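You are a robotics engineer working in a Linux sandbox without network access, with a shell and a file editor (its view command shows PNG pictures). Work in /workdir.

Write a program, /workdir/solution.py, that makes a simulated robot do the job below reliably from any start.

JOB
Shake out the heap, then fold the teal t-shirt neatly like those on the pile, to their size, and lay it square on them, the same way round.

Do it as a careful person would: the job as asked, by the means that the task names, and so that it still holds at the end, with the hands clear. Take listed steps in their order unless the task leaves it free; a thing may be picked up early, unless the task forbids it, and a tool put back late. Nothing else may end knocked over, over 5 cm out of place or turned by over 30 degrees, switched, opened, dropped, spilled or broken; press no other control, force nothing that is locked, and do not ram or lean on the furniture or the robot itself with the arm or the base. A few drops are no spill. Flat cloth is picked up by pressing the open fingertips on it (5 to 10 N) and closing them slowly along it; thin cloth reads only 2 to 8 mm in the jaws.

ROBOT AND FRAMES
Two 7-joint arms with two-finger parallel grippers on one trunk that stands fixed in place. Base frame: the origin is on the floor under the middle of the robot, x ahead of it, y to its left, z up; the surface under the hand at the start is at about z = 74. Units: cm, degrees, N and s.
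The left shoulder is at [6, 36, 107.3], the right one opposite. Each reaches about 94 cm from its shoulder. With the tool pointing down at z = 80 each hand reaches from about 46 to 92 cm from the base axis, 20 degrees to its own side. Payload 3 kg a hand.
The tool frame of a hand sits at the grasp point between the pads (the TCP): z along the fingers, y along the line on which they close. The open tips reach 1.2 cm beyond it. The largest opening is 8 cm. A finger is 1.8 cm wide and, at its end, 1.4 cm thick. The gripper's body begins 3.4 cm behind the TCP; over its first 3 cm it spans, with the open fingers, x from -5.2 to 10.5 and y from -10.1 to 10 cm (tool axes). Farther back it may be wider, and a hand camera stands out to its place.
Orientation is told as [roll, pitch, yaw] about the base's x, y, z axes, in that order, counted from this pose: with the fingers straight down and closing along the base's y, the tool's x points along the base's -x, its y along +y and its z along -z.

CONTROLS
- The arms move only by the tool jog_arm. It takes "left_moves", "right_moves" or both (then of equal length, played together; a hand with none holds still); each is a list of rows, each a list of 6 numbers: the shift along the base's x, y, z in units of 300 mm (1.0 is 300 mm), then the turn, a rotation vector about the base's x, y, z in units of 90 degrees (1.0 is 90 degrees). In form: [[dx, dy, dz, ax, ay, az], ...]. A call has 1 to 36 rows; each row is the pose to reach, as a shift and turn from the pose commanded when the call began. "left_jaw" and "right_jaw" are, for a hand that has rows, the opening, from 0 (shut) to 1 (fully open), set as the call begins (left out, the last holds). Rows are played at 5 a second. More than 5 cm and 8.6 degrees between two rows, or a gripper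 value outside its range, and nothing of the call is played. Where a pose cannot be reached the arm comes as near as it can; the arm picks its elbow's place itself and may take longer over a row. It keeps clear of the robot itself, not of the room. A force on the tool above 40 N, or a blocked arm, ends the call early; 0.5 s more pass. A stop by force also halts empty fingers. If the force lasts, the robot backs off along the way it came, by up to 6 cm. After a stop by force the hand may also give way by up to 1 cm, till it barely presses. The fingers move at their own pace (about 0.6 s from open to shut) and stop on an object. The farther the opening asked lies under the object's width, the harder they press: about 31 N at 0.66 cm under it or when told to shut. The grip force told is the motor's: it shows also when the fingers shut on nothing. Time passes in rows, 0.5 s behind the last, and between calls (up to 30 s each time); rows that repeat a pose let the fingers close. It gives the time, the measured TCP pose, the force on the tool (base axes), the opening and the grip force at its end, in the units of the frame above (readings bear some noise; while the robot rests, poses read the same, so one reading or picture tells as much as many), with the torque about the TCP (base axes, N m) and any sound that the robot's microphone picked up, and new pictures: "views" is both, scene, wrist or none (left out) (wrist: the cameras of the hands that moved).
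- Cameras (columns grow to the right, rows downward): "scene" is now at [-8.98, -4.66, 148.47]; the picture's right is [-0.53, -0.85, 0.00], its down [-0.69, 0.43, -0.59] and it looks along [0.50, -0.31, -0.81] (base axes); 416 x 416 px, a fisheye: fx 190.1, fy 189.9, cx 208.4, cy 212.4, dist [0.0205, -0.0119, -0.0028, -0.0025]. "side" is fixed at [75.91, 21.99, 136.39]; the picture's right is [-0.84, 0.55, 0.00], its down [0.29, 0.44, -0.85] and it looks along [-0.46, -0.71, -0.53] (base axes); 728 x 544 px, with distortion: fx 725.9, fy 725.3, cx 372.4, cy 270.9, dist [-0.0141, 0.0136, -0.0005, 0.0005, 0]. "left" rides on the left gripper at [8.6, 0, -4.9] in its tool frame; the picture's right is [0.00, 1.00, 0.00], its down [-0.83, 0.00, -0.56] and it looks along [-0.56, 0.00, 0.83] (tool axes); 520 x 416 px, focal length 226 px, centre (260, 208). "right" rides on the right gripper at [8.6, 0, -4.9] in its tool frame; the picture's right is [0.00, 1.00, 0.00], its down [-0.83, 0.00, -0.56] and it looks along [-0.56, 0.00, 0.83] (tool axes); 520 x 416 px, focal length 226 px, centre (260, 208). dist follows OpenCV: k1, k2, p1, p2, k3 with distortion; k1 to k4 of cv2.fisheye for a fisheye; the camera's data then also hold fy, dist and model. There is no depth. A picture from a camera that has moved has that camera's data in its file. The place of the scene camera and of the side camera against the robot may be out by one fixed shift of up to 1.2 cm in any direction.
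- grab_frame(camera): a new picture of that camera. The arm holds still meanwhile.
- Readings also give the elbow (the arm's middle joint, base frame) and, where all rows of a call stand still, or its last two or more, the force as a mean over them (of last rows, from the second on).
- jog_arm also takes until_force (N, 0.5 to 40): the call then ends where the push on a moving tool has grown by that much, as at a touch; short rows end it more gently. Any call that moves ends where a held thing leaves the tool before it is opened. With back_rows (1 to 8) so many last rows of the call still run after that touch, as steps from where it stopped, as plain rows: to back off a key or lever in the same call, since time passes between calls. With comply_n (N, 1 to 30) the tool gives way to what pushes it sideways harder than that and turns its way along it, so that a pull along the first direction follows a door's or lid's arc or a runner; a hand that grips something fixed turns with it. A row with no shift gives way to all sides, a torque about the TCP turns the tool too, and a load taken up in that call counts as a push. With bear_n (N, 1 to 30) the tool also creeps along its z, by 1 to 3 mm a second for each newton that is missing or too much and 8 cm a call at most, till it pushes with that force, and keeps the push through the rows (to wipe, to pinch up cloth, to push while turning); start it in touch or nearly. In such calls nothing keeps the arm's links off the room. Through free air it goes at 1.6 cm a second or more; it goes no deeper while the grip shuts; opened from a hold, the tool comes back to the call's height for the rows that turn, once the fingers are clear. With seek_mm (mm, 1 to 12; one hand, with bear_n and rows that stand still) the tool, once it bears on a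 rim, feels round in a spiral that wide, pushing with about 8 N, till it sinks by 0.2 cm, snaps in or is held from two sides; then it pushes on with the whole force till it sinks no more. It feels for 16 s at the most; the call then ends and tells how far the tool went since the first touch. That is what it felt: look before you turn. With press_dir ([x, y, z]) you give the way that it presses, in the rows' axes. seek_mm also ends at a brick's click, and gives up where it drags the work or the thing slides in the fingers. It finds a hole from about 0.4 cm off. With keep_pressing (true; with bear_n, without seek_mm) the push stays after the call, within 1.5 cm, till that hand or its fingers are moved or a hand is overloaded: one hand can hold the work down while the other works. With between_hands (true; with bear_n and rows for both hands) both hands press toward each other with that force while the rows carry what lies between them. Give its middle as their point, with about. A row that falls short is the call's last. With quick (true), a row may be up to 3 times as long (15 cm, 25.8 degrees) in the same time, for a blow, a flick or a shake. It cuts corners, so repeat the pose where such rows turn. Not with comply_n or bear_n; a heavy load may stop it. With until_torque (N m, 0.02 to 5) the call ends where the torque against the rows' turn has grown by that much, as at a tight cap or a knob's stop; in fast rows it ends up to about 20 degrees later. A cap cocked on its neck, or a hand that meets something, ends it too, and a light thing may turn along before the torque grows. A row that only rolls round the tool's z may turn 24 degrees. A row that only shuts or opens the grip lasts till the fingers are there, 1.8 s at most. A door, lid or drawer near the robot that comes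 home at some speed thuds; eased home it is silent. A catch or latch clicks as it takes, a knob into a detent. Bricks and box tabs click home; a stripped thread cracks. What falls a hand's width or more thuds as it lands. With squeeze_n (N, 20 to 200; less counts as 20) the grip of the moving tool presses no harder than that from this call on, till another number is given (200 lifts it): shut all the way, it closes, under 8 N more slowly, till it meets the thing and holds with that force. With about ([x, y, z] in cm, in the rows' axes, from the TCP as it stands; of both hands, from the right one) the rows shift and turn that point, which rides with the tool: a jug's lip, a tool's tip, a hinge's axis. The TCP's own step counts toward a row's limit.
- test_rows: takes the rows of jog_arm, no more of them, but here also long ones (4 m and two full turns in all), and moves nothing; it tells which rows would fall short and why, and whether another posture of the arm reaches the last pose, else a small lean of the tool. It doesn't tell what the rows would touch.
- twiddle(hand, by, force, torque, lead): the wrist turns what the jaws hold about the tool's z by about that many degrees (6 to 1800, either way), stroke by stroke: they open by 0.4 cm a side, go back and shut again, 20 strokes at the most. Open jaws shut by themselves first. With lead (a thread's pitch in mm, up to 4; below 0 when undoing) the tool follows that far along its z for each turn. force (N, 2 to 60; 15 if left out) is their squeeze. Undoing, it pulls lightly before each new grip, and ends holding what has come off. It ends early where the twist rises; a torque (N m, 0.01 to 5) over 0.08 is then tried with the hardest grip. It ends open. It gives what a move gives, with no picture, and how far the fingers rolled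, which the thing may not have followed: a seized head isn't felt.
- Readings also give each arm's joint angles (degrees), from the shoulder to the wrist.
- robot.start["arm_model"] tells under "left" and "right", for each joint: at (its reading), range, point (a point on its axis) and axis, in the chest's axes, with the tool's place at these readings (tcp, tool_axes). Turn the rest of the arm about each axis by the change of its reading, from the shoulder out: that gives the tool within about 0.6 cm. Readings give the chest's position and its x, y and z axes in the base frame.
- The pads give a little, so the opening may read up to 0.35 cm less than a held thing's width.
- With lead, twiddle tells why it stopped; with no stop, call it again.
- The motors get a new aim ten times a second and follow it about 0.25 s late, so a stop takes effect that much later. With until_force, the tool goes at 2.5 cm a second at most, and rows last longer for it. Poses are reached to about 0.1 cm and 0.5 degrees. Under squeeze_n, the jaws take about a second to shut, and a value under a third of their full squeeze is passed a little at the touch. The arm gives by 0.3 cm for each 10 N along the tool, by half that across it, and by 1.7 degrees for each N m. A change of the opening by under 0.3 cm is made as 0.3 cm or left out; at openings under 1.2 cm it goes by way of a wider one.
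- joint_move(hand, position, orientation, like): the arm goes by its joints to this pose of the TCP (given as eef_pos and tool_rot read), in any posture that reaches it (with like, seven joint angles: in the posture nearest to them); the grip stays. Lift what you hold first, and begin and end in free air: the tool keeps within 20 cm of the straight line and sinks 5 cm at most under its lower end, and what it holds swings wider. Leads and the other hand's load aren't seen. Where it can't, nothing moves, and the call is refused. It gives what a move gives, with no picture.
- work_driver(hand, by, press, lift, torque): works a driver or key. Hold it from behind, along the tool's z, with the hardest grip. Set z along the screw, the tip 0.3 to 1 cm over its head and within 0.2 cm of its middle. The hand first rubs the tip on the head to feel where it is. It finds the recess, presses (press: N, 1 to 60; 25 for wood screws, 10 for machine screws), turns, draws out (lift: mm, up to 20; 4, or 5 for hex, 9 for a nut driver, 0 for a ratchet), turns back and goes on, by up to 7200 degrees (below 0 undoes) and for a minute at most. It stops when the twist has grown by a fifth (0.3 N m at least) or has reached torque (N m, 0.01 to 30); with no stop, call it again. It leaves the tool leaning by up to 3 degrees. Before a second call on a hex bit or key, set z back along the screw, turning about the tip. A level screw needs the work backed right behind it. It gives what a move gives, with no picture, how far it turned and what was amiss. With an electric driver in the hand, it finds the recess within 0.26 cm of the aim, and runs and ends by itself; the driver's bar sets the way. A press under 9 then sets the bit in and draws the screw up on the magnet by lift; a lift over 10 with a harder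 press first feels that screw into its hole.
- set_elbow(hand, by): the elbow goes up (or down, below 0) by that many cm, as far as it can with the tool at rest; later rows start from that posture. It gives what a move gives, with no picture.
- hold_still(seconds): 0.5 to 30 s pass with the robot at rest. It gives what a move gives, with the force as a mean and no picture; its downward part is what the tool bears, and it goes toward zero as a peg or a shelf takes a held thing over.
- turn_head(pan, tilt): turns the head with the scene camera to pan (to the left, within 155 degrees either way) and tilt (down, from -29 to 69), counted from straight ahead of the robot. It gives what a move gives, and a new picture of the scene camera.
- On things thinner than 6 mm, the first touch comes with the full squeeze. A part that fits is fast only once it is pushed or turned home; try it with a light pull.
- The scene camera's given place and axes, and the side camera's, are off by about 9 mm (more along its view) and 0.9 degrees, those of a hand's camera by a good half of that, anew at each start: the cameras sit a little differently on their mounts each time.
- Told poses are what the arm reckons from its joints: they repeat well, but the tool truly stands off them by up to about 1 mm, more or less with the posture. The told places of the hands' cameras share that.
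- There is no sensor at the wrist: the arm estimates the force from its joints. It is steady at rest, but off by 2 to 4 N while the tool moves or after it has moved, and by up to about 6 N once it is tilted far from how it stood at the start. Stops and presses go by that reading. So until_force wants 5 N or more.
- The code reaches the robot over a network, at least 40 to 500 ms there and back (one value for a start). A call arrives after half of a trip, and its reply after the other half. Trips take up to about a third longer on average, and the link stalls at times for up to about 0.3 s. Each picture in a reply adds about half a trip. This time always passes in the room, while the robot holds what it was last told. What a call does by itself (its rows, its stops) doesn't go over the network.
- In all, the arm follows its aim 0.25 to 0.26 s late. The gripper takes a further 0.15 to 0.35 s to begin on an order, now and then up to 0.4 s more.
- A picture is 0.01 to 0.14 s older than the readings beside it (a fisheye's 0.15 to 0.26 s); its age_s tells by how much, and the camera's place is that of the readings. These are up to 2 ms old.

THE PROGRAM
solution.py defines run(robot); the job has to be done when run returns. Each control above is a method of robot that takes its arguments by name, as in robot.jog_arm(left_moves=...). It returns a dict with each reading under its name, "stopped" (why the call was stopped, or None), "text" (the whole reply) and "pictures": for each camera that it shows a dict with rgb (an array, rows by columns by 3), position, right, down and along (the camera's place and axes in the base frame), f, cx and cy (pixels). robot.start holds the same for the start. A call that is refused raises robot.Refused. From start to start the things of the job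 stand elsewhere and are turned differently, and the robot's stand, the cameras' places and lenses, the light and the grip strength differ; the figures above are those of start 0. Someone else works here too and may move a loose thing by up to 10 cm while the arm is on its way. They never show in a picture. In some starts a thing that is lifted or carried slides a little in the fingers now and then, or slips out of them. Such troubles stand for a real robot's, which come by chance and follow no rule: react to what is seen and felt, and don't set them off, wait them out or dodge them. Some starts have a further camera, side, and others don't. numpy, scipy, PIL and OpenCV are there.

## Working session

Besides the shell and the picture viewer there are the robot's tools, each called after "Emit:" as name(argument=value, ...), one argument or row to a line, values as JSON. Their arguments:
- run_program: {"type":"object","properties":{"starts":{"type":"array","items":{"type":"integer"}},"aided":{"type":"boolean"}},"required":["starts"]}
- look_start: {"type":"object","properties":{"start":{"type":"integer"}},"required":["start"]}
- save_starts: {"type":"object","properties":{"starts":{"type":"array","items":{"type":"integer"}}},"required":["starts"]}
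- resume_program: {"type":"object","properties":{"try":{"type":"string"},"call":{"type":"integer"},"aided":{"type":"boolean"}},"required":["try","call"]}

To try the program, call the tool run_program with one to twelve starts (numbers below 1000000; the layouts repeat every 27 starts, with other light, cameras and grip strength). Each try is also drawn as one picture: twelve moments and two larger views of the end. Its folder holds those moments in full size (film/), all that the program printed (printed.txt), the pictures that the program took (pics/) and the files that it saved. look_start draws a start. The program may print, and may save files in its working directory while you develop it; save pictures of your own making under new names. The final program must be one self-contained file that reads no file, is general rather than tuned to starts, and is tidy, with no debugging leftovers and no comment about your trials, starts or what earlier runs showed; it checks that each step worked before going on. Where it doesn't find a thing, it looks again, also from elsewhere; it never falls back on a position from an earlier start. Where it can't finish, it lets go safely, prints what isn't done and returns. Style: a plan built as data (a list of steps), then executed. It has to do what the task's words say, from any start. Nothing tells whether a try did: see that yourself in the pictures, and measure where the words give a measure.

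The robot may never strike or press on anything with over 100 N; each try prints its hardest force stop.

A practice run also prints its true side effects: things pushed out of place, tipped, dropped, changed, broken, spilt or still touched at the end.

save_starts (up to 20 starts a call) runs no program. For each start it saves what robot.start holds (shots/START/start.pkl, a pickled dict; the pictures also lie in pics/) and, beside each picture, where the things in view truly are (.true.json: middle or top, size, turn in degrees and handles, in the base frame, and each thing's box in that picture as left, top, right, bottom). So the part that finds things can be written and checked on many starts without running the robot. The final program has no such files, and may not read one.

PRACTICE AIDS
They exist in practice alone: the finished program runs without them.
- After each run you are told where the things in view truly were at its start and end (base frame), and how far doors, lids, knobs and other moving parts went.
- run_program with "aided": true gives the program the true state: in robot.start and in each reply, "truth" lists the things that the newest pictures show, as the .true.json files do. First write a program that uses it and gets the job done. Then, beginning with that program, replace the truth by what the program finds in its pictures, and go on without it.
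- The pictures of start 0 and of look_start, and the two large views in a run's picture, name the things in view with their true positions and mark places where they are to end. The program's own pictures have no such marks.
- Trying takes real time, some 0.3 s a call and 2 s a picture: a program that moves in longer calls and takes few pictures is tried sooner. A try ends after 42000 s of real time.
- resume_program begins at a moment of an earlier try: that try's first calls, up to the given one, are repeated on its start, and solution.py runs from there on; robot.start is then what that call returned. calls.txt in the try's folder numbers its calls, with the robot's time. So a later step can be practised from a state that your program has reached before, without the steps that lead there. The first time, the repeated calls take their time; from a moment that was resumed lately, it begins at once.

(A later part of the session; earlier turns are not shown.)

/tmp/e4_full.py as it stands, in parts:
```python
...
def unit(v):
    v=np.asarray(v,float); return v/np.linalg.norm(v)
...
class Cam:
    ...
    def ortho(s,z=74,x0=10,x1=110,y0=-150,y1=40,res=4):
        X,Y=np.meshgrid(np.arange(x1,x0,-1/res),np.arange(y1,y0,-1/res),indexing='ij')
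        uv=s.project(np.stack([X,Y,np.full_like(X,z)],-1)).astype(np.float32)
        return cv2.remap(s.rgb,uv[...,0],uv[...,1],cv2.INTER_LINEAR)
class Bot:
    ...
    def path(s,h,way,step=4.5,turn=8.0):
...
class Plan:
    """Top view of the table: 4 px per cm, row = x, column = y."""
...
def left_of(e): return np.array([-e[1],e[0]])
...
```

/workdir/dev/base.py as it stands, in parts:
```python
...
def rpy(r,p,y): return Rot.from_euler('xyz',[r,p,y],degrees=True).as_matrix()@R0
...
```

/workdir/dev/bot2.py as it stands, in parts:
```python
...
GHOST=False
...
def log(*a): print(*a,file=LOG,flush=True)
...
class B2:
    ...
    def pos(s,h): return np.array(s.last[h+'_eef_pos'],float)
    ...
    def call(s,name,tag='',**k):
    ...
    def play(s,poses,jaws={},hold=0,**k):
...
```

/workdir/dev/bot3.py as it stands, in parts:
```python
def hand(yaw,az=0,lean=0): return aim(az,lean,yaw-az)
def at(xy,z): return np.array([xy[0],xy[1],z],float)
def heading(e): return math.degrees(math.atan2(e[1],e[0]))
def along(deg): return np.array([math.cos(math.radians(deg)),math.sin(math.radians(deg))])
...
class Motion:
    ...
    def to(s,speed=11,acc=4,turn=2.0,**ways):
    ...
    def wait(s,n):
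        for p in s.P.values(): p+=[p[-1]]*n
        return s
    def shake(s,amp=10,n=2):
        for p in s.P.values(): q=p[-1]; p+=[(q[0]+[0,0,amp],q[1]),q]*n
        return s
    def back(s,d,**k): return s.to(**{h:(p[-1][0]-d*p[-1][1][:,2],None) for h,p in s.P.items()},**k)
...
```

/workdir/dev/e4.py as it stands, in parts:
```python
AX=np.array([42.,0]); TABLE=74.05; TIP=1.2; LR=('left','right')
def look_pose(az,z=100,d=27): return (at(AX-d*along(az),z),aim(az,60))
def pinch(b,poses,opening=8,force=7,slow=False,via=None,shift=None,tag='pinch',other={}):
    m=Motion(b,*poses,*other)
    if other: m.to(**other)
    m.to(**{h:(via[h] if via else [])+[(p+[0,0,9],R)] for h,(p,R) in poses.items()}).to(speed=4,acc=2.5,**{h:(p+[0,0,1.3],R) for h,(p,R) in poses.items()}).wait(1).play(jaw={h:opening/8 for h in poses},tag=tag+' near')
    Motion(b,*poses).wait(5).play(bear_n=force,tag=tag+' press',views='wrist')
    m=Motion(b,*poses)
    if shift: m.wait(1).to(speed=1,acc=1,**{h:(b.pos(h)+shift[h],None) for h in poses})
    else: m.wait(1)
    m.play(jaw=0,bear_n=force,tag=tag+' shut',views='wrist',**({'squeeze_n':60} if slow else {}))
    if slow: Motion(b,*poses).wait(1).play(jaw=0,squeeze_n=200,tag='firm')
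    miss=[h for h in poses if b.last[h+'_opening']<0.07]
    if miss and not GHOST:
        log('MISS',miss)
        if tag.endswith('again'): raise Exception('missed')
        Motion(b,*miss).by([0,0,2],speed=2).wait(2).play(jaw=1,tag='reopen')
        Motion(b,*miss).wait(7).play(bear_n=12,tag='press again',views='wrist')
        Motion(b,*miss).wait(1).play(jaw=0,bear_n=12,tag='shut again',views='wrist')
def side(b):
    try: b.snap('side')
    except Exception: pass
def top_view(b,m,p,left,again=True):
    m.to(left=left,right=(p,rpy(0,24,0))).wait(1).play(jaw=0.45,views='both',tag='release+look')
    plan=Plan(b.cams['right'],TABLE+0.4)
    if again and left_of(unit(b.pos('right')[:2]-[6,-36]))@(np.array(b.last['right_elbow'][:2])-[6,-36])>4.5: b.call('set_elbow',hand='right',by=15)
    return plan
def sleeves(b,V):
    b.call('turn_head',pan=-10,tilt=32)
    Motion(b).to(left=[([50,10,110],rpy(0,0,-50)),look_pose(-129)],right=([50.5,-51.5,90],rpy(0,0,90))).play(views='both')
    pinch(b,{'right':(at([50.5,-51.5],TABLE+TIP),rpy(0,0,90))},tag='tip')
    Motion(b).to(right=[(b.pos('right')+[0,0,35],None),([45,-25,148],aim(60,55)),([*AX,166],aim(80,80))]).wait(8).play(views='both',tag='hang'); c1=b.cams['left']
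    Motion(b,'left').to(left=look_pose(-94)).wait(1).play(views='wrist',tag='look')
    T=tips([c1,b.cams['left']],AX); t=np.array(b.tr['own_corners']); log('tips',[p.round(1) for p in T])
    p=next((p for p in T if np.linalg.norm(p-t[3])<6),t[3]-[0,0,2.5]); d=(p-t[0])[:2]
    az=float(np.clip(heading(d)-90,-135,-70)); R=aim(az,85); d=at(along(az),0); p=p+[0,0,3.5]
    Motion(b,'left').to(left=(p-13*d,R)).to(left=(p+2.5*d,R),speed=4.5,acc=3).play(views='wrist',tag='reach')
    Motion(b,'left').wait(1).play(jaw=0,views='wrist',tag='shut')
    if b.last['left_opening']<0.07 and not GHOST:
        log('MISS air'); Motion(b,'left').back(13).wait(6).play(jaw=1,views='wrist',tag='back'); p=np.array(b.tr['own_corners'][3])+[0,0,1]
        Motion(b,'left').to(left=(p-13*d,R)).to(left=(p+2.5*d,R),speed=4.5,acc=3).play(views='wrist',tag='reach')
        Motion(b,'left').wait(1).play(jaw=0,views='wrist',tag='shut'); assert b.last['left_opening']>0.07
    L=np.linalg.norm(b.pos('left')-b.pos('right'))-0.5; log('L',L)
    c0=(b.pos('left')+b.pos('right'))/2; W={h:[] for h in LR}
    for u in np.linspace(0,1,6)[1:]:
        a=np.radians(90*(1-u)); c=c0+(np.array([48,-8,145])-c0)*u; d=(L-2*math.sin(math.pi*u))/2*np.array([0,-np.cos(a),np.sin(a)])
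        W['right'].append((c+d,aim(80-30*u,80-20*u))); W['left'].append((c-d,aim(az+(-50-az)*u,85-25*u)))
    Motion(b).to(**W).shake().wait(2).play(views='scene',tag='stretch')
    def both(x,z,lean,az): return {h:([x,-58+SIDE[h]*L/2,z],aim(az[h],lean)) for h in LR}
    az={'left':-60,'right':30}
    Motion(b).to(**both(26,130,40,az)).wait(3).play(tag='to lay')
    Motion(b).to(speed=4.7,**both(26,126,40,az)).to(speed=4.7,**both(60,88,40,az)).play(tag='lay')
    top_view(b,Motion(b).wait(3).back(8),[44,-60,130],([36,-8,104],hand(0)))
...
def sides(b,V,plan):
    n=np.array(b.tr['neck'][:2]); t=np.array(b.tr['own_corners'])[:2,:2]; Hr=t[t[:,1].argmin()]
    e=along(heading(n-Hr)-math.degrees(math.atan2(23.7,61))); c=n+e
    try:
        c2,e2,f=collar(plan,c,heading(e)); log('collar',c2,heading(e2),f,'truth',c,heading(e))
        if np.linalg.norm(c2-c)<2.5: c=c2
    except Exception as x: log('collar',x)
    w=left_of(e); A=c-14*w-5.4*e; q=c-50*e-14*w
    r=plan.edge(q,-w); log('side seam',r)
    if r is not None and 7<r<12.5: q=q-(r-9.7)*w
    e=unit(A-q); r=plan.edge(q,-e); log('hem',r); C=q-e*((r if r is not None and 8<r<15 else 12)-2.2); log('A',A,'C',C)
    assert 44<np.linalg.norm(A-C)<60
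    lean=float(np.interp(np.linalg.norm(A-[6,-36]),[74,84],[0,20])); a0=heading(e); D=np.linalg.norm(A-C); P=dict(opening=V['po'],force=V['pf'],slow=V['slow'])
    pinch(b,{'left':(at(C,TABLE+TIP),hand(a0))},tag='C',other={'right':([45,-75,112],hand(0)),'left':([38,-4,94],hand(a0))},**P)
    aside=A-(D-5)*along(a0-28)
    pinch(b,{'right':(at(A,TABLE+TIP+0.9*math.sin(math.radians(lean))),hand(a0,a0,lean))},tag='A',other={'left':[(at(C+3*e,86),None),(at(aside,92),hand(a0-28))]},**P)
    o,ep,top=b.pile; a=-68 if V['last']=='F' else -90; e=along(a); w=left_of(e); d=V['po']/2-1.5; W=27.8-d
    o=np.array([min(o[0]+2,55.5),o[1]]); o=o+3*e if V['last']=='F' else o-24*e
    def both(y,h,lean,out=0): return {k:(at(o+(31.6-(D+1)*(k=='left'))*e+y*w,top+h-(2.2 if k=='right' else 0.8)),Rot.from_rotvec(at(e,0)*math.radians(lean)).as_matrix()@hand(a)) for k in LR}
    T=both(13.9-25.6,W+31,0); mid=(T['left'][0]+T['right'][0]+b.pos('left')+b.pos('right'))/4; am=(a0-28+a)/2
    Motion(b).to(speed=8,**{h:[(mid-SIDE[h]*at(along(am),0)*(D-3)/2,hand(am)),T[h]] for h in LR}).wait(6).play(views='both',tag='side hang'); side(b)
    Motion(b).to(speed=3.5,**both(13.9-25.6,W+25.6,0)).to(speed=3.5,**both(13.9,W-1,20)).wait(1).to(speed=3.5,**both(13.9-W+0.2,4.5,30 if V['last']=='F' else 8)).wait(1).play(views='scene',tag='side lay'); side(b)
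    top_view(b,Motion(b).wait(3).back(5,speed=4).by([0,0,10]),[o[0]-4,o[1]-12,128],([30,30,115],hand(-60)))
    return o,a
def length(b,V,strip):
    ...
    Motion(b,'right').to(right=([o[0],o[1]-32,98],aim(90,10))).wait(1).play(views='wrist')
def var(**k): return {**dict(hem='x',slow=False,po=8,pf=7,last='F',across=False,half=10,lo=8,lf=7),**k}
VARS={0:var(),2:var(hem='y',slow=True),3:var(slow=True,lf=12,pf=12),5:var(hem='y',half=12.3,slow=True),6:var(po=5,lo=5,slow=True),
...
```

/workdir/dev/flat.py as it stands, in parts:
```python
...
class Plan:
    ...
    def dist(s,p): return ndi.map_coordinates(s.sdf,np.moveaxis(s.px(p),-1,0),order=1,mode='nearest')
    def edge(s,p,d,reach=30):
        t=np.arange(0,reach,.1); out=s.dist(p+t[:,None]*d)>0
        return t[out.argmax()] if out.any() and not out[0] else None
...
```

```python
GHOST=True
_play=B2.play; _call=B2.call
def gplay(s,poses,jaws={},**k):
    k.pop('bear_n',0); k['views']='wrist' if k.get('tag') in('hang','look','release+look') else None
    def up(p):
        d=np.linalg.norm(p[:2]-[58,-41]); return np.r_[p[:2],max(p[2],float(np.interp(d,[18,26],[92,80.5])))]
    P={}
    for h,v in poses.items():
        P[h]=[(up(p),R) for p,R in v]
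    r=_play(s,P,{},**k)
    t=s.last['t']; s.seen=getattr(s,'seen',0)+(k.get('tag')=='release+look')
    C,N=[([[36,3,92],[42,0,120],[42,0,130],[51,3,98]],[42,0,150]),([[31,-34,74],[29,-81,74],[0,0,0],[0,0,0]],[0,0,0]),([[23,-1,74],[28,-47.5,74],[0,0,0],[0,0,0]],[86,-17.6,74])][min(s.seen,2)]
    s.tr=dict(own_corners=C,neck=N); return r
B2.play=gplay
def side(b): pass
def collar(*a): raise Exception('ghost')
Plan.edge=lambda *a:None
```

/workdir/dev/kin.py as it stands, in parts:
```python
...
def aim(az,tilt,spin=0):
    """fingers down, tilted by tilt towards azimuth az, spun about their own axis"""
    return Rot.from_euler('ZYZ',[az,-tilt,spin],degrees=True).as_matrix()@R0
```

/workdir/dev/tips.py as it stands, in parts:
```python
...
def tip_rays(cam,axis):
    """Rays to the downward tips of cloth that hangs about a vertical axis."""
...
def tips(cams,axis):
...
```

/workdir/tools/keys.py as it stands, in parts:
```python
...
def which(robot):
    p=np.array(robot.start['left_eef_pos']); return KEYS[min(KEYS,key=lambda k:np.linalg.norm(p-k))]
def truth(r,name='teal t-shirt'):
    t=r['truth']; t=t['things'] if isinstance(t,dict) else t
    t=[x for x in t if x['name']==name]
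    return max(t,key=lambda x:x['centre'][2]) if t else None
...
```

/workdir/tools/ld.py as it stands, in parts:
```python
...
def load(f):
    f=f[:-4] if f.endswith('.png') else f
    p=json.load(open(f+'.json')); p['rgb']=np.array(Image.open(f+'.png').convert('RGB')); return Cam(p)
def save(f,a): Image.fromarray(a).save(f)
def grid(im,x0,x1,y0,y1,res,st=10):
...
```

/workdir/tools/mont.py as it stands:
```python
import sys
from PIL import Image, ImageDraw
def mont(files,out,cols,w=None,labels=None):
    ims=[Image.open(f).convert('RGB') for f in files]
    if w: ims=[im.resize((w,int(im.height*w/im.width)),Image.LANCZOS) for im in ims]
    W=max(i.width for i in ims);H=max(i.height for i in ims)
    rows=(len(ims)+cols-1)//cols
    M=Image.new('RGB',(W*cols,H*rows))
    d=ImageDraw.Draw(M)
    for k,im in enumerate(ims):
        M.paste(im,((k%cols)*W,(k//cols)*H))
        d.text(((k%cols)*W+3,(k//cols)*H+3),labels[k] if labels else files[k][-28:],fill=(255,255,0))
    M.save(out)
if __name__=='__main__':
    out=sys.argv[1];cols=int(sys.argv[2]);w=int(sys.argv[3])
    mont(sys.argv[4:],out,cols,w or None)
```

View /tmp/m20.png

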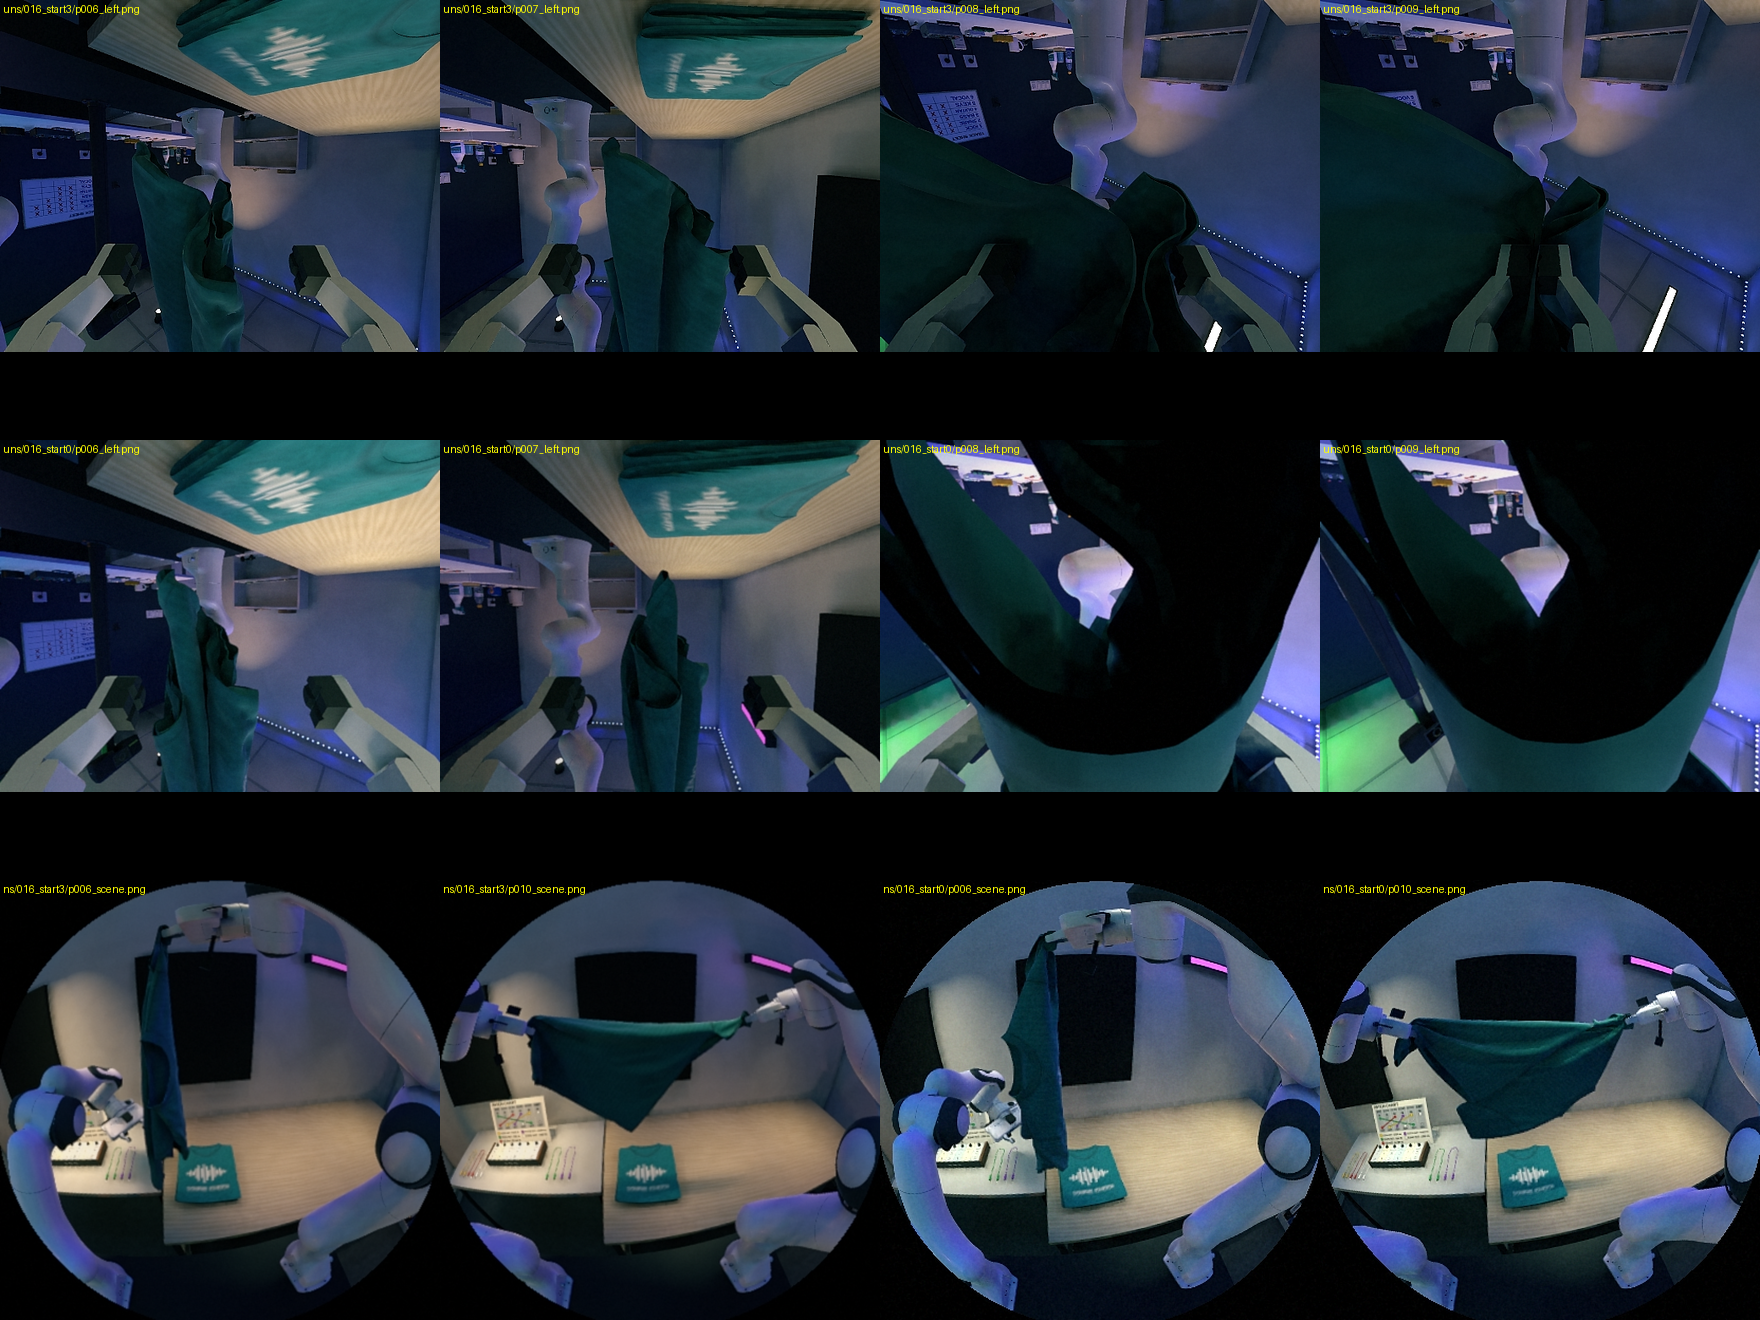

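```bash
cd /workdir; R=runs/016_start; python3 tools/mont.py /tmp/m21.png 3 520 ${R}0/p013_right.png ${R}5/p013_right.png ${R}12/p013_right.png ${R}3/p004_right.png ${R}3/p005_right.png ${R}3/p006_right.png; cat tools/ld.py; grep -A1 -E "^#(5|9|13) " runs/016_start0/log.txt | cut -c1-220
```

```text
import sys,json,numpy as np,cv2
sys.path.insert(0,'/workdir/dev')
from base import *
from PIL import Image
def load(f):
    f=f[:-4] if f.endswith('.png') else f
    p=json.load(open(f+'.json')); p['rgb']=np.array(Image.open(f+'.png').convert('RGB')); return Cam(p)
def save(f,a): Image.fromarray(a).save(f)
def grid(im,x0,x1,y0,y1,res,st=10):
    im=im.copy()
    for x in range(int(np.ceil(x0/st))*st,x1+1,st):
        r=int((x1-x)*res); cv2.line(im,(0,r),(12,r),(255,255,0),1); cv2.putText(im,str(x),(14,r+4),0,0.4,(255,255,0),1)
        for y in range(int(np.ceil(y0/st))*st,y1+1,st): cv2.circle(im,(int((y1-y)*res),r),1,(255,0,0),-1)
    for y in range(int(np.ceil(y0/st))*st,y1+1,st):
        c=int((y1-y)*res); cv2.line(im,(c,0),(c,12),(255,255,0),1); cv2.putText(im,str(y),(c-12,24),0,0.4,(255,255,0),1)
    return im
#5 tip shut t=11.6 w=171  | l [58.91, 20.99, 99.99] F[1.5, 2.4, 0.3] o7.99 | r [50.6, -51.55, 75.76] F[1.4, 0.9, 6.0] o0.48
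      J [15.6, 28.3, -18.5, 97.8, 48.9, 103.4, -143.9] e[ 28.  33. 131.] [-13.7, 26.7, -4.0, 139.9, 9.4, 13.6, -116.5] e[ 27. -42. 132.]
--
#9 shut t=27.0 w=324  | l [35.41, -4.02, 101.34] F[1.6, 2.4, -0.4] o0.61 | r [41.93, -0.01, 165.68] F[0.3, 0.1, -1.5] o0.44
      J [35.0, 14.4, -6.1, 128.4, 75.2, 96.5, -144.6] e[ 19.  28. 136.] [11.3, -16.8, 14.2, 80.0, 66.5, 63.4, -53.2] e[  4. -34. 140.]
--
#13 release+look t=41.3 w=76  | l [35.99, -7.94, 104.08] F[0.5, 0.5, 0.5] o3.6 | r [43.93, -59.99, 130.07] F[1.5, -0.5, -0.7] o3.64
      J [-38.5, -38.5, 84.0, 121.6, 40.9, 68.8, 26.6] e[ -4.  18. 133.] [51.0, 37.6, -109.7, 85.3, 15.2, 119.0, -60.1] e[ 23. -28. 134.]
```

View /tmp/m21.png

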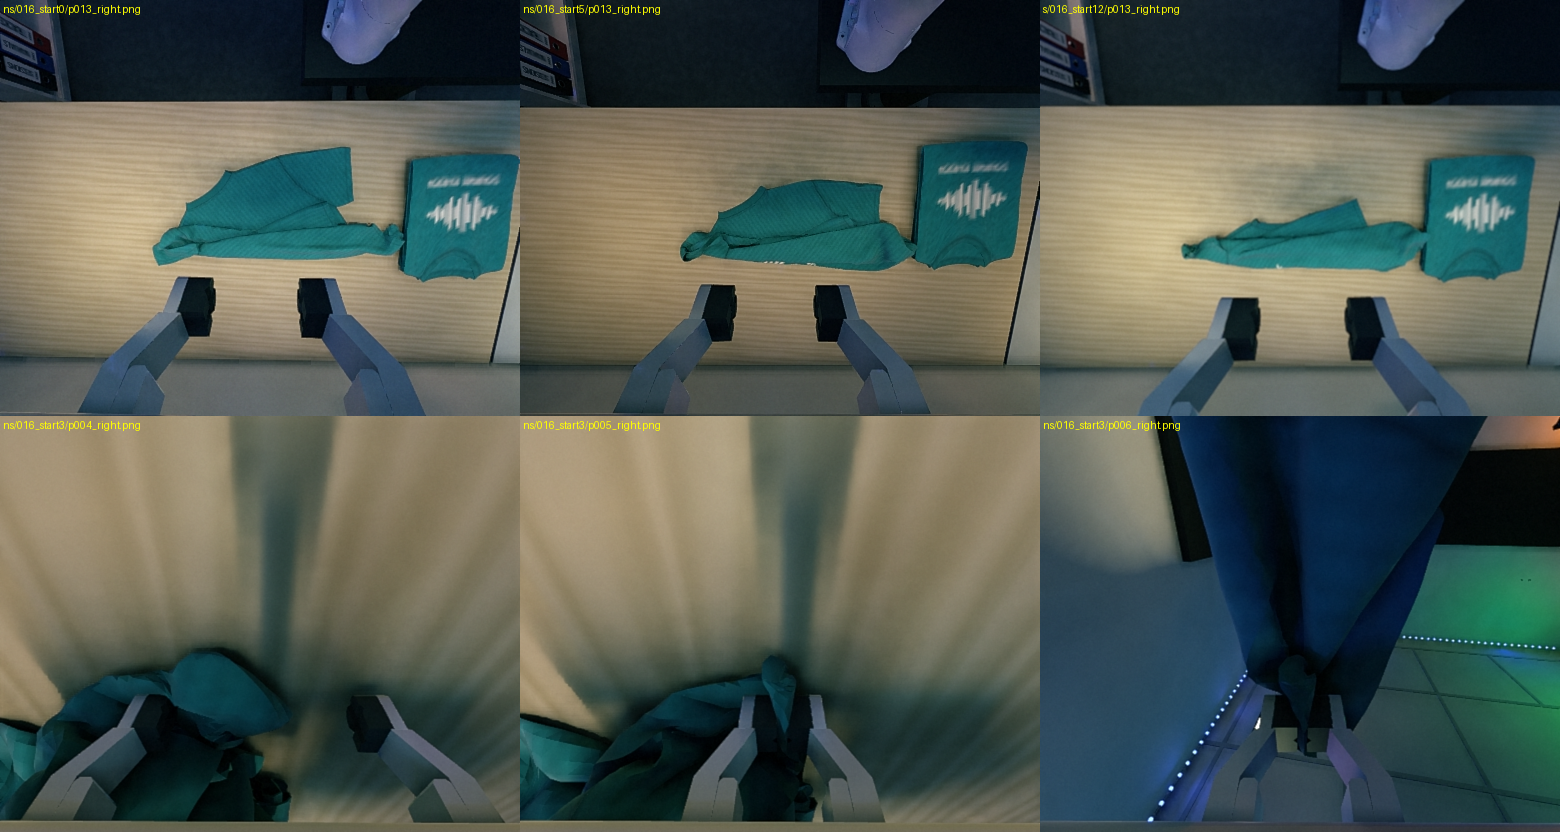

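```bash
cd /workdir; cat > tools/v.py <<'E'
import os,sys
sys.path.insert(0,'/workdir/tools')
from ld import load,save,grid
_d=os.getcwd(); os.makedirs('/tmp/dry',exist_ok=True); os.chdir('/tmp/dry')
for f in 'base kin keys bot2 bot3 tips flat'.split(): exec(open(f'/workdir/dev/{f}.py').read())
os.chdir(_d)
def top(cam,z=74.4,box=(15,95,-105,20),res=6):
    im=grid(cam.ortho(z,*box,res),*box,res); return im,(lambda p:(int((box[3]-p[1])*res),int((box[1]-p[0])*res)))
E
python3 - <<'E'
exec(open('/workdir/tools/v.py').read())
out=[]
for s in(0,5):
    c=load(f'runs/016_start{s}/p013_right'); P=Plan(c,74.45); o,e,f=collar(P); print(o,heading(e),f)
    im,px=top(c,74.4,(25,75,-100,-20),12); w=left_of(e)
    for u,v in[(7.4,0),(20.7,5),(39.6,14),(33,27),(24,25)]:
        for k in(1,-1): cv2.circle(im,px(o+k*u*w-v*e),4,(255,0,255),-1)
    out.append(im)
save('/tmp/m22.png',np.hstack(out))
E
```

```text
[ 36.5360768  -62.24984513] -158.94234762306837 0.3804818641540283
[68.12583912 -7.03747106] 1.714369521551501 0.40356503285053713
```

View /tmp/m22.png

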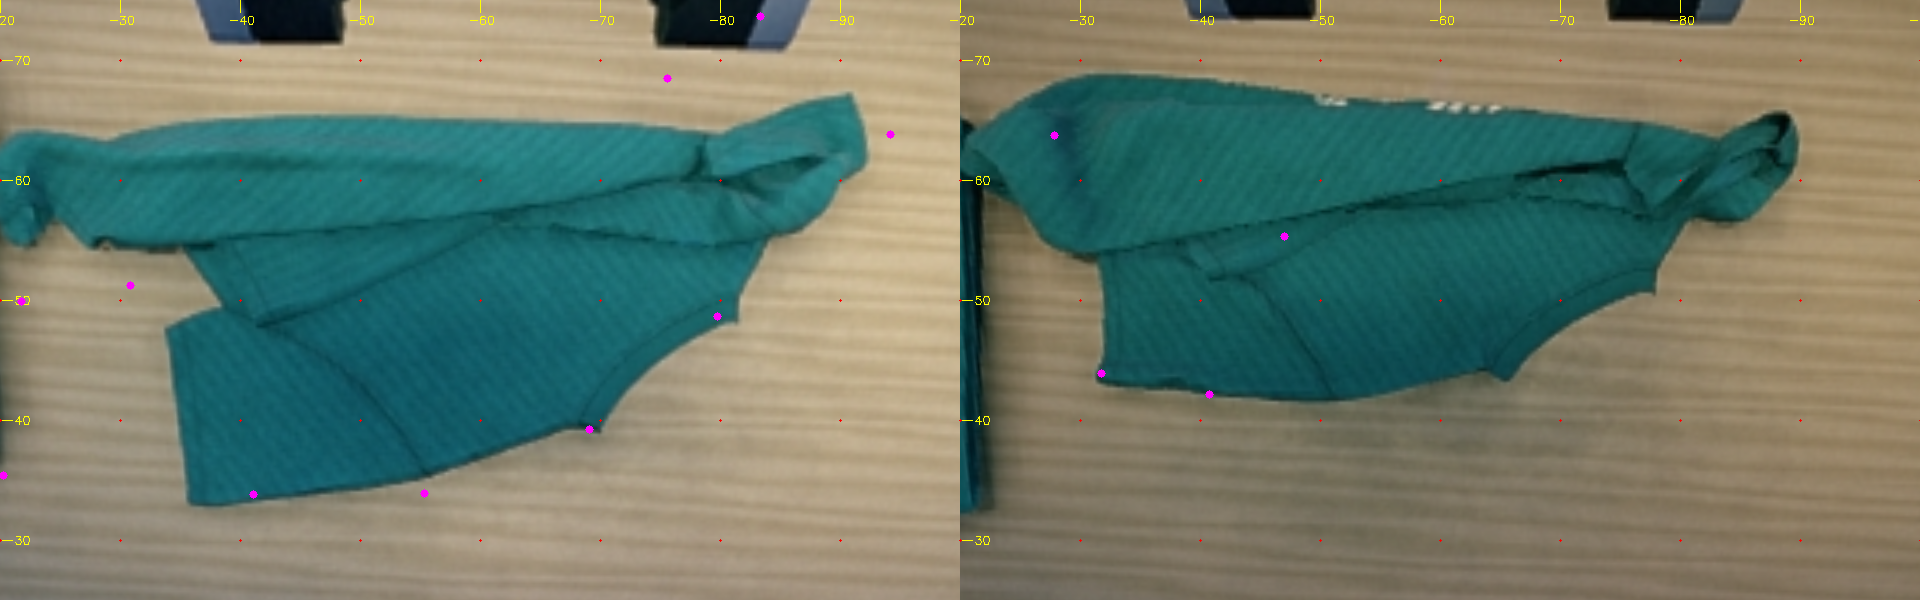

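```bash
cd /workdir; python3 - <<'E'
exec(open('/workdir/tools/v.py').read())
for s,h2,h1 in((0,(39.2,-70),(48.3,-81.5)),(5,(43.3,-65.5),(50.6,-78))):
    c=load(f'runs/016_start{s}/p013_right'); P=Plan(c,74.35); h1=np.array(h1);h2=np.array(h2); o=(h1+h2)/2; w=unit(h2-h1); e=-left_of(w); e=e*np.sign(-e[0])
    q=np.c_[(P.outline-o)@w,-(P.outline-o)@e]; q=q[(q[:,1]<0.5*abs(q[:,0])+3)]
    print([(u,round(float(q[abs(q[:,0]-u)<.2,1].mean()),1)) for u in np.r_[-14:-8,-8:-6:.5,-6:6,6:9:.5,9:22:1,22:40:2].tolist() if (abs(q[:,0]-u)<.2).any()])
E
```

```text
[(-14.0, 3.9), (-13.0, 3.8), (-12.0, 3.3), (-11.0, 2.9), (-10.0, 2.4), (-9.0, 2.0), (-8.0, 1.3), (-7.5, 0.6), (-7.0, 0.5), (-6.5, 0.8), (-6.0, 0.9), (-5.0, 1.1), (-4.0, 1.3), (-3.0, 1.5), (-2.0, 1.6), (-1.0, 1.7), (0.0, 1.6), (1.0, 1.7), (2.0, 1.6), (3.0, 1.4), (4.0, 1.3), (5.0, 1.0), (6.0, 0.7), (6.5, 0.6), (7.0, 0.4), (7.5, 0.5), (8.0, 0.9), (8.5, 1.2), (9.0, 1.7), (10.0, 2.2), (11.0, 2.6), (12.0, 2.9), (13.0, 3.2), (14.0, 3.7), (15.0, 3.9), (16.0, 4.4), (17.0, 4.6), (18.0, 4.9), (19.0, 5.5), (20.0, 5.7), (21.0, 6.1), (22.0, 6.6), (24.0, 7.5), (26.0, 8.8), (28.0, 10.0), (30.0, 11.4), (32.0, 12.6), (34.0, 13.7), (36.0, 17.1)]
[(-14.0, 3.4), (-13.0, 4.0), (-12.0, 3.9), (-11.0, 3.4), (-10.0, 3.0), (-9.0, 2.4), (-8.0, 1.7), (-7.5, 1.0), (-7.0, 0.8), (-6.5, 0.9), (-6.0, 1.1), (-5.0, 1.2), (-4.0, 1.5), (-3.0, 1.5), (-2.0, 1.5), (-1.0, 1.6), (0.0, 1.7), (1.0, 1.6), (2.0, 1.5), (3.0, 1.3), (4.0, 1.2), (5.0, 0.9), (6.0, 0.4), (6.5, 0.4), (7.0, 0.2), (7.5, 0.5), (8.0, 1.2), (8.5, 1.8), (9.0, 1.9), (10.0, 2.4), (11.0, 2.7), (12.0, 3.0), (13.0, 3.3), (14.0, 3.6), (15.0, 3.9), (16.0, 4.2), (17.0, 4.5), (18.0, 4.7), (19.0, 5.4), (20.0, 5.7), (21.0, 6.3), (22.0, 6.8), (24.0, 8.2), (26.0, 9.5), (28.0, 10.9), (30.0, 12.5), (32.0, 13.8),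 (34.0, 16.9), (36.0, 17.3)]
```

```bash
cd /workdir; python3 - <<'E'
s=open('dev/flat.py').read()
s=s[:s.index("def collar(")]+'''NECKLINE=np.array([[0,3,5,7.2,8,9,10,12,14,17,21],[1.65,1.4,1.0,0.2,1.2,1.9,2.35,3.0,3.65,4.55,6.2]])
def collar(plan,near,heading,within=14,spread=24,span=(-15,15)):
    u=np.r_[np.arange(span[0],span[1]+.1,1.),[k*t for k in(1,-1) for t in(6.5,7.2,7.2,7.6,8.5,9.5) if span[0]<k*t<span[1]]]
    v=-np.interp(abs(u),*NECKLINE)
    def cost(q):
        e=np.stack([np.cos(q[...,2]),np.sin(q[...,2])],-1)[...,None,:]; w=np.stack([-e[...,1],e[...,0]],-1)
        p=q[...,None,:2]+u[:,None]*w+v[:,None]*e
        return np.minimum(abs(plan.dist(p)),1.0).mean(-1)+0.3*(plan.dist(p-2*e)>0).mean(-1)+0.3*(plan.dist(p+2*e)<0).mean(-1)
    c=plan.outline[::2]; a=np.radians(heading+np.arange(-spread,spread+1,4))
    c=c[np.linalg.norm(c-near,axis=1)<within]
    Q=np.concatenate([c[:,None]+1.6*np.c_[np.cos(a),np.sin(a)],np.broadcast_to(a[:,None],(len(c),len(a),1))],-1).reshape(-1,3)
    k=cost(Q); best=min((minimize(cost,Q[i],method='Nelder-Mead',options=dict(initial_simplex=Q[i]+np.vstack([np.zeros(3),np.diag([.6,.6,.05])]),xatol=.02,fatol=.002)) for i in np.argsort(k)[:6]),key=lambda r:r.fun)
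    return best.x[:2],np.array([np.cos(best.x[2]),np.sin(best.x[2])]),best.fun
'''
open('dev/flat.py','w').write(s)
s=open('dev/e4.py').read()
head=s[:s.index("def sleeves")].replace("AX=np.array([42.,0])","AX=np.array([42.,-28])")
head=head.replace("    else: m.wait(1)\n","    else: m.wait(b.V['rows'])\n")
head=head.replace("""    miss=[h""","""    miss=[h""")
head=head.replace("""tag=tag+' near')
""","""tag=tag+' near')
    if not GHOST and any(np.linalg.norm(b.pos(h)-p-[0,0,1.3])>1.2 for h,(p,R) in poses.items()):
        log('NOT THERE'); Motion(b,*poses).to(speed=3,**{h:(p+[0,0,1.3],R) for h,(p,R) in poses.items()}).wait(1).play(tag='nearer')
        assert all(np.linalg.norm(b.pos(h)-p-[0,0,1.3])<3 for h,(p,R) in poses.items())
""")
mid='''def diagonal(b,V):
    b.call('turn_head',pan=-30,tilt=36)
    Motion(b).to(left=[([50,0,110],rpy(0,0,-50)),look_pose(-125)],right=([50.5,-51.5,90],rpy(0,0,90))).play(views='both')
    pinch(b,{'right':(at([50.5,-51.5],TABLE+TIP),rpy(0,0,90))},tag='tip')
    Motion(b).to(right=[(b.pos('right')+[0,0,12],None),([*AX,112],None),([*AX,145],aim(70,55)),([*AX,166],aim(80,80))]).wait(8).play(views='both',tag='hang'); c1=b.cams['left']
    Motion(b,'left').to(left=look_pose(-90)).wait(1).play(views='both',tag='look')
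    T=tips([c1,b.cams['left']],AX); t=np.array(b.tr['own_corners']); log('tips',[p.round(1) for p in T])
    c=b.cams['left']; rays=tip_rays(c,AX)[0]; p=t[0]
    if rays:
        u=min(rays,key=lambda u:u[2]); far=np.linalg.norm((AX-c.pos[:2])); r=np.linalg.norm((T[0]-c.pos)[:2]) if T else far-6
        q=c.pos+u*np.clip(r,far-12,far+8)/np.linalg.norm(u[:2]); log('aim',q.round(1))
        if np.linalg.norm(q-p)<7: p=q
    az=heading(p-c.pos); R=aim(az,85); d=at(along(az),0); p=p+[0,0,3.0]
    for attempt in range(2):
        Motion(b,'left').to(left=(p-12*d,R)).to(left=(p+3*d,R),speed=4.5,acc=3).play(views='wrist',tag='reach')
        Motion(b,'left').wait(V['rows']).play(jaw=0,views='wrist',tag='shut')
        if b.last['left_opening']>0.07 or GHOST: break
        log('MISS air'); assert attempt==0; Motion(b,'left').back(13).wait(6).play(jaw=1,views='wrist',tag='back'); p=np.array(b.tr['own_corners'][0])+[0,0,2.5]
    L=np.linalg.norm(b.pos('left')-b.pos('right'))-0.5; log('L',L)
    c0=(b.pos('left')+b.pos('right'))/2; W={h:[] for h in LR}; yc=-21-L/2; azs={'left':-60,'right':30}
    for u in np.linspace(0,1,6)[1:]:
        a=np.radians(90*(1-u)); c=c0+(np.array([36,yc+8,136])-c0)*u; d=(L-2*math.sin(math.pi*u))/2*np.array([0,-np.cos(a),np.sin(a)])
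        W['right'].append((c+d,aim(80-40*u,80-30*u))); W['left'].append((c-d,aim(az+(-55-az)*u,85-35*u)))
    def both(x,z): return {h:([x,yc+SIDE[h]*L/2,z],aim(azs[h],40)) for h in LR}
    Motion(b).to(**W).shake().to(**both(28,127)).wait(3).play(views='scene',tag='stretch')
    Motion(b).to(speed=4.7,**both(28,123)).to(speed=4.7,**both(61,89)).play(tag='lay')
    Motion(b,'right').wait(3).back(8).to(right=([40,-66,122],rpy(0,24,0))).wait(1).play(jaw=0.45,views='both',tag='release+look')
    return Plan(b.cams['right'],TABLE+0.4)
def sideways(b,V,plan):
    n=np.array(b.tr['neck'][:2]); S=np.array(b.tr['own_corners'][3][:2]); e=along(heading(S-n)+110); c=n+1.7*e
    try:
        c2,e2,f=collar(plan,[42,-72],-142,20,32,(-15,11)); log('collar',c2,heading(e2),f,'truth',c,heading(e))
        if np.linalg.norm(c2-c)<3: c,e=c2,e2
    except Exception as x: log('collar',x)
    u=V['u']; w=-left_of(e); v=float(np.interp(u,[14,21,30],[3.65,6.2,11.5])); t=unit(w-0.42*e); A=c+u*w-v*e; m=left_of(t)
    r=plan.edge(A-5*m,m); log('edge',r); A=A+((r if r and 2<r<8 else 5)-5-2.6)*m
    yaw=(heading(t)+90)%180-90
    pinch(b,{'right':(at(A,TABLE+TIP),hand(yaw))},tag='shoulder')
    D=math.hypot(59.5-v-2.6,21.5-u)-0.8; e=along(-82); w=left_of(e); H=np.array([29,-35]); hang={'left':45,'right':23.7+u-1.5}; run=math.sqrt(D**2-(hang['left']-hang['right'])**2)
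    def both(sl,sr,up=0): return {h:(at(H+s*w+(2.5+run*(h=='right'))*e,TABLE+hang[h]-s+up),aim(-70,55) if h=='left' else hand(yaw-20,10,35)) for h,s in zip(LR,(sl,sr))}
    Motion(b).to(left=([56,-22,104],None),right=([46,-68,104],hand(yaw,10,15))).to(**both(10,10,26)).shake(9).to(**both(-2,-8,9)).wait(3).play(views='scene',tag='side hang')
    Motion(b).to(speed=4.7,**both(0,0,1)).to(speed=4.7,**both(28,hang['right']-6,0)).play(tag='lay')
    return top_view(b,Motion(b).wait(3).back(7),[42,-64,128],([40,-10,100],hand(-70)))
def sides(b,V,plan):
    n=np.array(b.tr['neck'][:2]); Hr=np.array(b.tr['own_corners'][1][:2]); assert 57<np.linalg.norm(n-Hr)<70
    e=along(heading(n-Hr)-math.degrees(math.atan2(23.7,60.3))); c=n+1.7*e
    try:
        c2,e2,f=collar(plan,c,heading(e),span=(-18,6)); log('collar',c2,heading(e2),f,'truth',c,heading(e))
        if np.linalg.norm(c2-c)<2.5: c=c2
    except Exception as x: log('collar',x)
    w=left_of(e); A=c-14*w-6.2*e; q=c-50*e-14*w
    r=plan.edge(q,-w); log('side seam',r)
    if r is not None and 7<r<12.5: q=q-(r-9.7)*w
    e=unit(A-q); r=plan.edge(q,-e); log('hem',r); C=q-e*((r if r is not None and 8<r<15 else 12)-2.2); log('A',A,'C',C)
    r=plan.edge(A-5*e,e); log('shoulder',r)
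    if r is not None and 5<r<10: A=A+(r-7.6)*e
    assert 44<np.linalg.norm(A-C)<60
    lean=float(np.interp(np.linalg.norm(C-[6,36]),[77,85],[0,20])); a0=heading(e); D=np.linalg.norm(A-C); P=dict(opening=V['po'],force=V['pf'],slow=V['slow'])
    pinch(b,{'left':(at(C,TABLE+TIP+0.9*math.sin(math.radians(lean))),hand(a0,a0,lean)),'right':(at(A,TABLE+TIP),hand(a0))},tag='AC',**P)
    o,ep,top=b.pile; a=-68 if V['last']=='F' else -90; e=along(a); w=left_of(e); d=V['po']/2-1.5; W=27.8-d
    o=np.array([min(o[0]+2,55.5),o[1]]); o=o+3*e if V['last']=='F' else o-24*e
    def both(y,h,lean,out=0): return {k:(at(o+(30.8-(D+0.3)*(k=='left'))*e+y*w,top+h-(2.2 if k=='right' else 0.8)),Rot.from_rotvec(at(e,0)*math.radians(lean)).as_matrix()@hand(a)) for k in LR}
    T=both(13.9-25.6,W+31,0)
    Motion(b).to(speed=8,**{h:[(at(b.pos(h)+[4,12,0],104),hand(a0)),(at(b.pos(h)*.4+T[h][0]*.6,128),hand(a)),T[h]] for h in LR}).wait(6).play(views='both',tag='flap hang'); side(b)
'''
tail=s[s.index("    Motion(b).to(speed=3.5,**both(13.9-25.6,W+25.6,0))"):s.index("def var(")]
tail=tail.replace("@es+1.0","@es+1.7")
end='''def var(**k): return {**dict(rows=1,u=18,slow=False,po=8,pf=7,last='F',across=False,half=10.5,lo=8,lf=7),**k}
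VARS={0:var(rows=6),2:var(u=21,slow=True),3:var(u=15,slow=True,lf=12,pf=12),5:var(u=24,half=12.3,rows=6),6:var(u=21,po=5,lo=5,rows=6),
      8:var(across=True,half=12.5,slow=True),1:var(u=21,across=True,half=13,po=6.5,rows=6),11:var(u=15,lf=4,pf=4,rows=6),12:var(u=24,half=11.2,lf=10,po=6.5,lo=6.5),
      17:var(lf=15,pf=10),15:var(u=21,last='S',half=10.5),9:var(last='S',across=True,half=12.5,rows=6)}
def run(robot):
    try:
        b=B2(robot); k=which(robot); V=b.V=VARS[k]; log('start',k,V)
        t=truth(robot.start,'folded teal t-shirt'); b.pile=(np.array(t['centre'][:2]),along(t['yaw']+90),77.8)
        plan=diagonal(b,V); plan=sideways(b,V,plan); strip=sides(b,V,plan); length(b,V,strip)
    except Exception:
        import traceback; log(traceback.format_exc()); print('EXC')
'''
open('dev/e5.py','w').write(head+mid+tail+end)
s=open('dev/ghost.py').read()
import re
s=re.sub(r"    C,N=.*\n","    C,N=[([[38,-19,92],[42,0,120],[42,0,130],[51,3,98]],[42,0,150]),([[0,0,74],[0,0,74],[0,0,0],[28,-38,0]],[40,-73,0]),([[0,0,74],[29,-35,74],[0,0,0],[0,0,0]],[60.8,-91.4,74]),([[0,0,74],[29,-35,74],[0,0,0],[0,0,0]],[0,0,74])][min(s.seen,3)]\n",s)
s=s.replace("def collar(*a):","def collar(*a,**k):").replace("d=np.linalg.norm(p[:2]-[58,-41]); return np.r_[p[:2],max(p[2],float(np.interp(d,[18,26],[92,80.5])))]","d=np.linalg.norm(p[:2]-[58,-41]); return np.r_[p[:2],max(p[2],float(np.interp(d,[16,22],[92,81.5])))]")
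open('dev/ghost.py','w').write(s)
E
python3 - <<'E'
exec(open('/workdir/tools/v.py').read())
for s in(0,5,12,6):
    c=load(f'runs/016_start{s}/p013_right'); P=Plan(c,74.45); t=time.time(); o,e,f=collar(P,[42,-72],-142,20,32,(-15,11)); print(o,heading(e),f,time.time()-t)
E
./mk.sh dev/base.py dev/kin.py dev/keys.py dev/bot2.py dev/bot3.py dev/tips.py dev/flat.py dev/e5.py dev/ghost.py; python3 tools/fake.py 0 1 17 9 5; grep -E -A1 "SHORT|Error|like" /tmp/dry/log.txt | cut -c1-150| head -40
```

```text
[ 43.58311288 -75.63000181] -141.64667713855113 0.16701932321570176 0.04836153984069824
[ 47.06713882 -71.85911181] -148.5511817872347 0.18066312222807704 0.03928661346435547
[ 54.67144214 -79.68898574] -163.2362613406513 0.4351948343659592 0.04929494857788086
[ 55.96354708 -70.75547532] -174.30704383235326 0.5332126862077655 0.04418039321899414
   SHORT left [ 36. -12. 132.] 4.3 13 [ 145.   -7.  -77.   85.  160.  -32. -163.]
   SHORT left [ 36. -13. 136.] 6.3 23 [ 162.   -8.  -92.   77.  158.  -32. -162.]
   SHORT left [ 36. -13. 146.] 7.7 36 [ 163.  -10.  -90.   63.  153.  -32. -164.]
   SHORT left [ 36. -13. 136.] 6.3 23 [ 162.   -8.  -92.   77.  158.  -32. -162.]
   SHORT left [ 36. -13. 146.] 7.7 36 [ 163.  -10.  -90.   63.  153.  -32. -164.]
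   SHORT left [ 36. -13. 136.] 6.3 23 [ 162.   -8.  -92.   77.  158.  -32. -162.]
   SHORT left [ 34. -15. 134.] 4.9 22 [ 163.   -8.  -90.   81.  156.  -32. -159.]
   SHORT left [ 30. -19. 129.] 7.7 21 [ 163.  -10.  -89.   87.  148.  -32. -151.]
   SHORT left [ 28. -21. 127.] 11.9 22 [ 163.  -13.  -90.   90.  143.  -32. -146.]
   SHORT left [ 28. -21. 127.] 11.9 22 [ 163.  -13.  -90.   90.  143.  -32. -146.]
   SHORT left [ 28. -21. 127.] 11.9 22 [ 163.  -13.  -90.   90.  143.  -32. -146.]
   SHORT left [ 28. -21. 127.] 11.9 22 [ 163.  -13.  -90.   90.  143.  -32. -146.]
   SHORT right [ 36. -84. 146.] 1.3 1 [-70.  38. -35.  19.  93. 135. -76.]
   SHORT right [ 36. -84. 136.] 7.7 14 [-79.  57. -17.   7.  86. 135. -70.]
   SHORT right [ 36. -84. 146.] 1.3 1 [-77.  37.  -5.  19.  69. 131. -76.]
   SHORT right [ 36. -84. 136.] 7.2 14 [-78.  57.  -3.   7.  71. 135. -70.]
   SHORT right [ 34. -86. 134.] 8.2 16 [-80.  60.  -5.   7.  70. 136. -72.]
   SHORT right [ 30. -90. 129.] 9.9 20 [-84.  64.  -9.   7.  67. 136. -77.]
   SHORT right [ 28. -92. 127.] 10.7 22 [-86.  66. -12.   7.  66. 135. -79.]
   SHORT right [ 28. -92. 127.] 10.7 22 [-86.  66. -12.   7.  66. 135. -79.]
   SHORT right [ 28. -92. 127.] 10.7 22 [-86.  66. -12.   7.  66. 135. -79.]
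   SHORT right [ 28. -92. 127.] 10.7 22 [-86.  66. -13.   7.  67. 135. -79.]
#10 stretch t=24.2 w=0  | l [28.0, -21.0, 127.0] F[0.0, 0.0, 0.0] o7.99 | r [28.0, -91.83, 127.0] F[0.0, 0.0, 0.0] o7.99
--
   SHORT left [ 28. -21. 125.] 12.0 20 [ 163.  -13.  -90.   93.  141.  -32. -144.]
   SHORT left [ 28. -21. 123.] 12.2 18 [ 163.  -14.  -90.   96.  139.  -32. -141.]
   SHORT left [ 31. -21. 120.] 14.3 17 [ 163.  -19.  -91.   98.  132.  -32. -137.]
   SHORT left [ 34. -21. 117.] 15.9 17 [ 163.  -24.  -93.  101.  124.  -32. -134.]
   SHORT left [ 37. -21. 114.] 17.2 17 [ 163.  -29.  -95.  102.  117.  -32. -131.]
   SHORT left [ 40. -21. 111.] 18.4 17 [ 163.  -34.  -97.  103.  111.  -32. -129.]
   SHORT left [ 43. -21. 108.] 19.5 17 [ 163.  -40.  -99.  103.  104.  -32. -127.]
   SHORT left [ 46. -21. 104.] 20.5 17 [ 163.  -45. -101.  103.   99.  -32. -127.]
   SHORT left [ 49. -21. 101.] 21.6 17 [ 163.  -51. -102.  101.   94.  -32. -128.]
   SHORT left [ 52. -21.  98.] 22.7 18 [ 163.  -56. -104.   98.   89.  -32. -129.]
   SHORT left [ 55. -21.  95.] 24.0 19 [ 163.  -62. -105.   94.   86.  -32. -132.]
   SHORT left [ 58. -21.  92.] 25.5 20 [ 163.  -68. -105.   90.   83.  -32. -136.]
   SHORT left [ 61. -21.  89.] 27.1 21 [ 163.  -72. -105.   85.   82.  -32. -140.]
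   SHORT right [ 28. -92. 125.] 13.6 27 [-87.  70. -13.   7.  68. 135. -78.]
   SHORT right [ 28. -92. 123.] 16.6 33 [-88.  75. -13.   7.  69. 136. -77.]
   SHORT right [ 31. -92. 120.] 20.7 41 [-87.  82. -14.   7.  71. 135. -74.]
```

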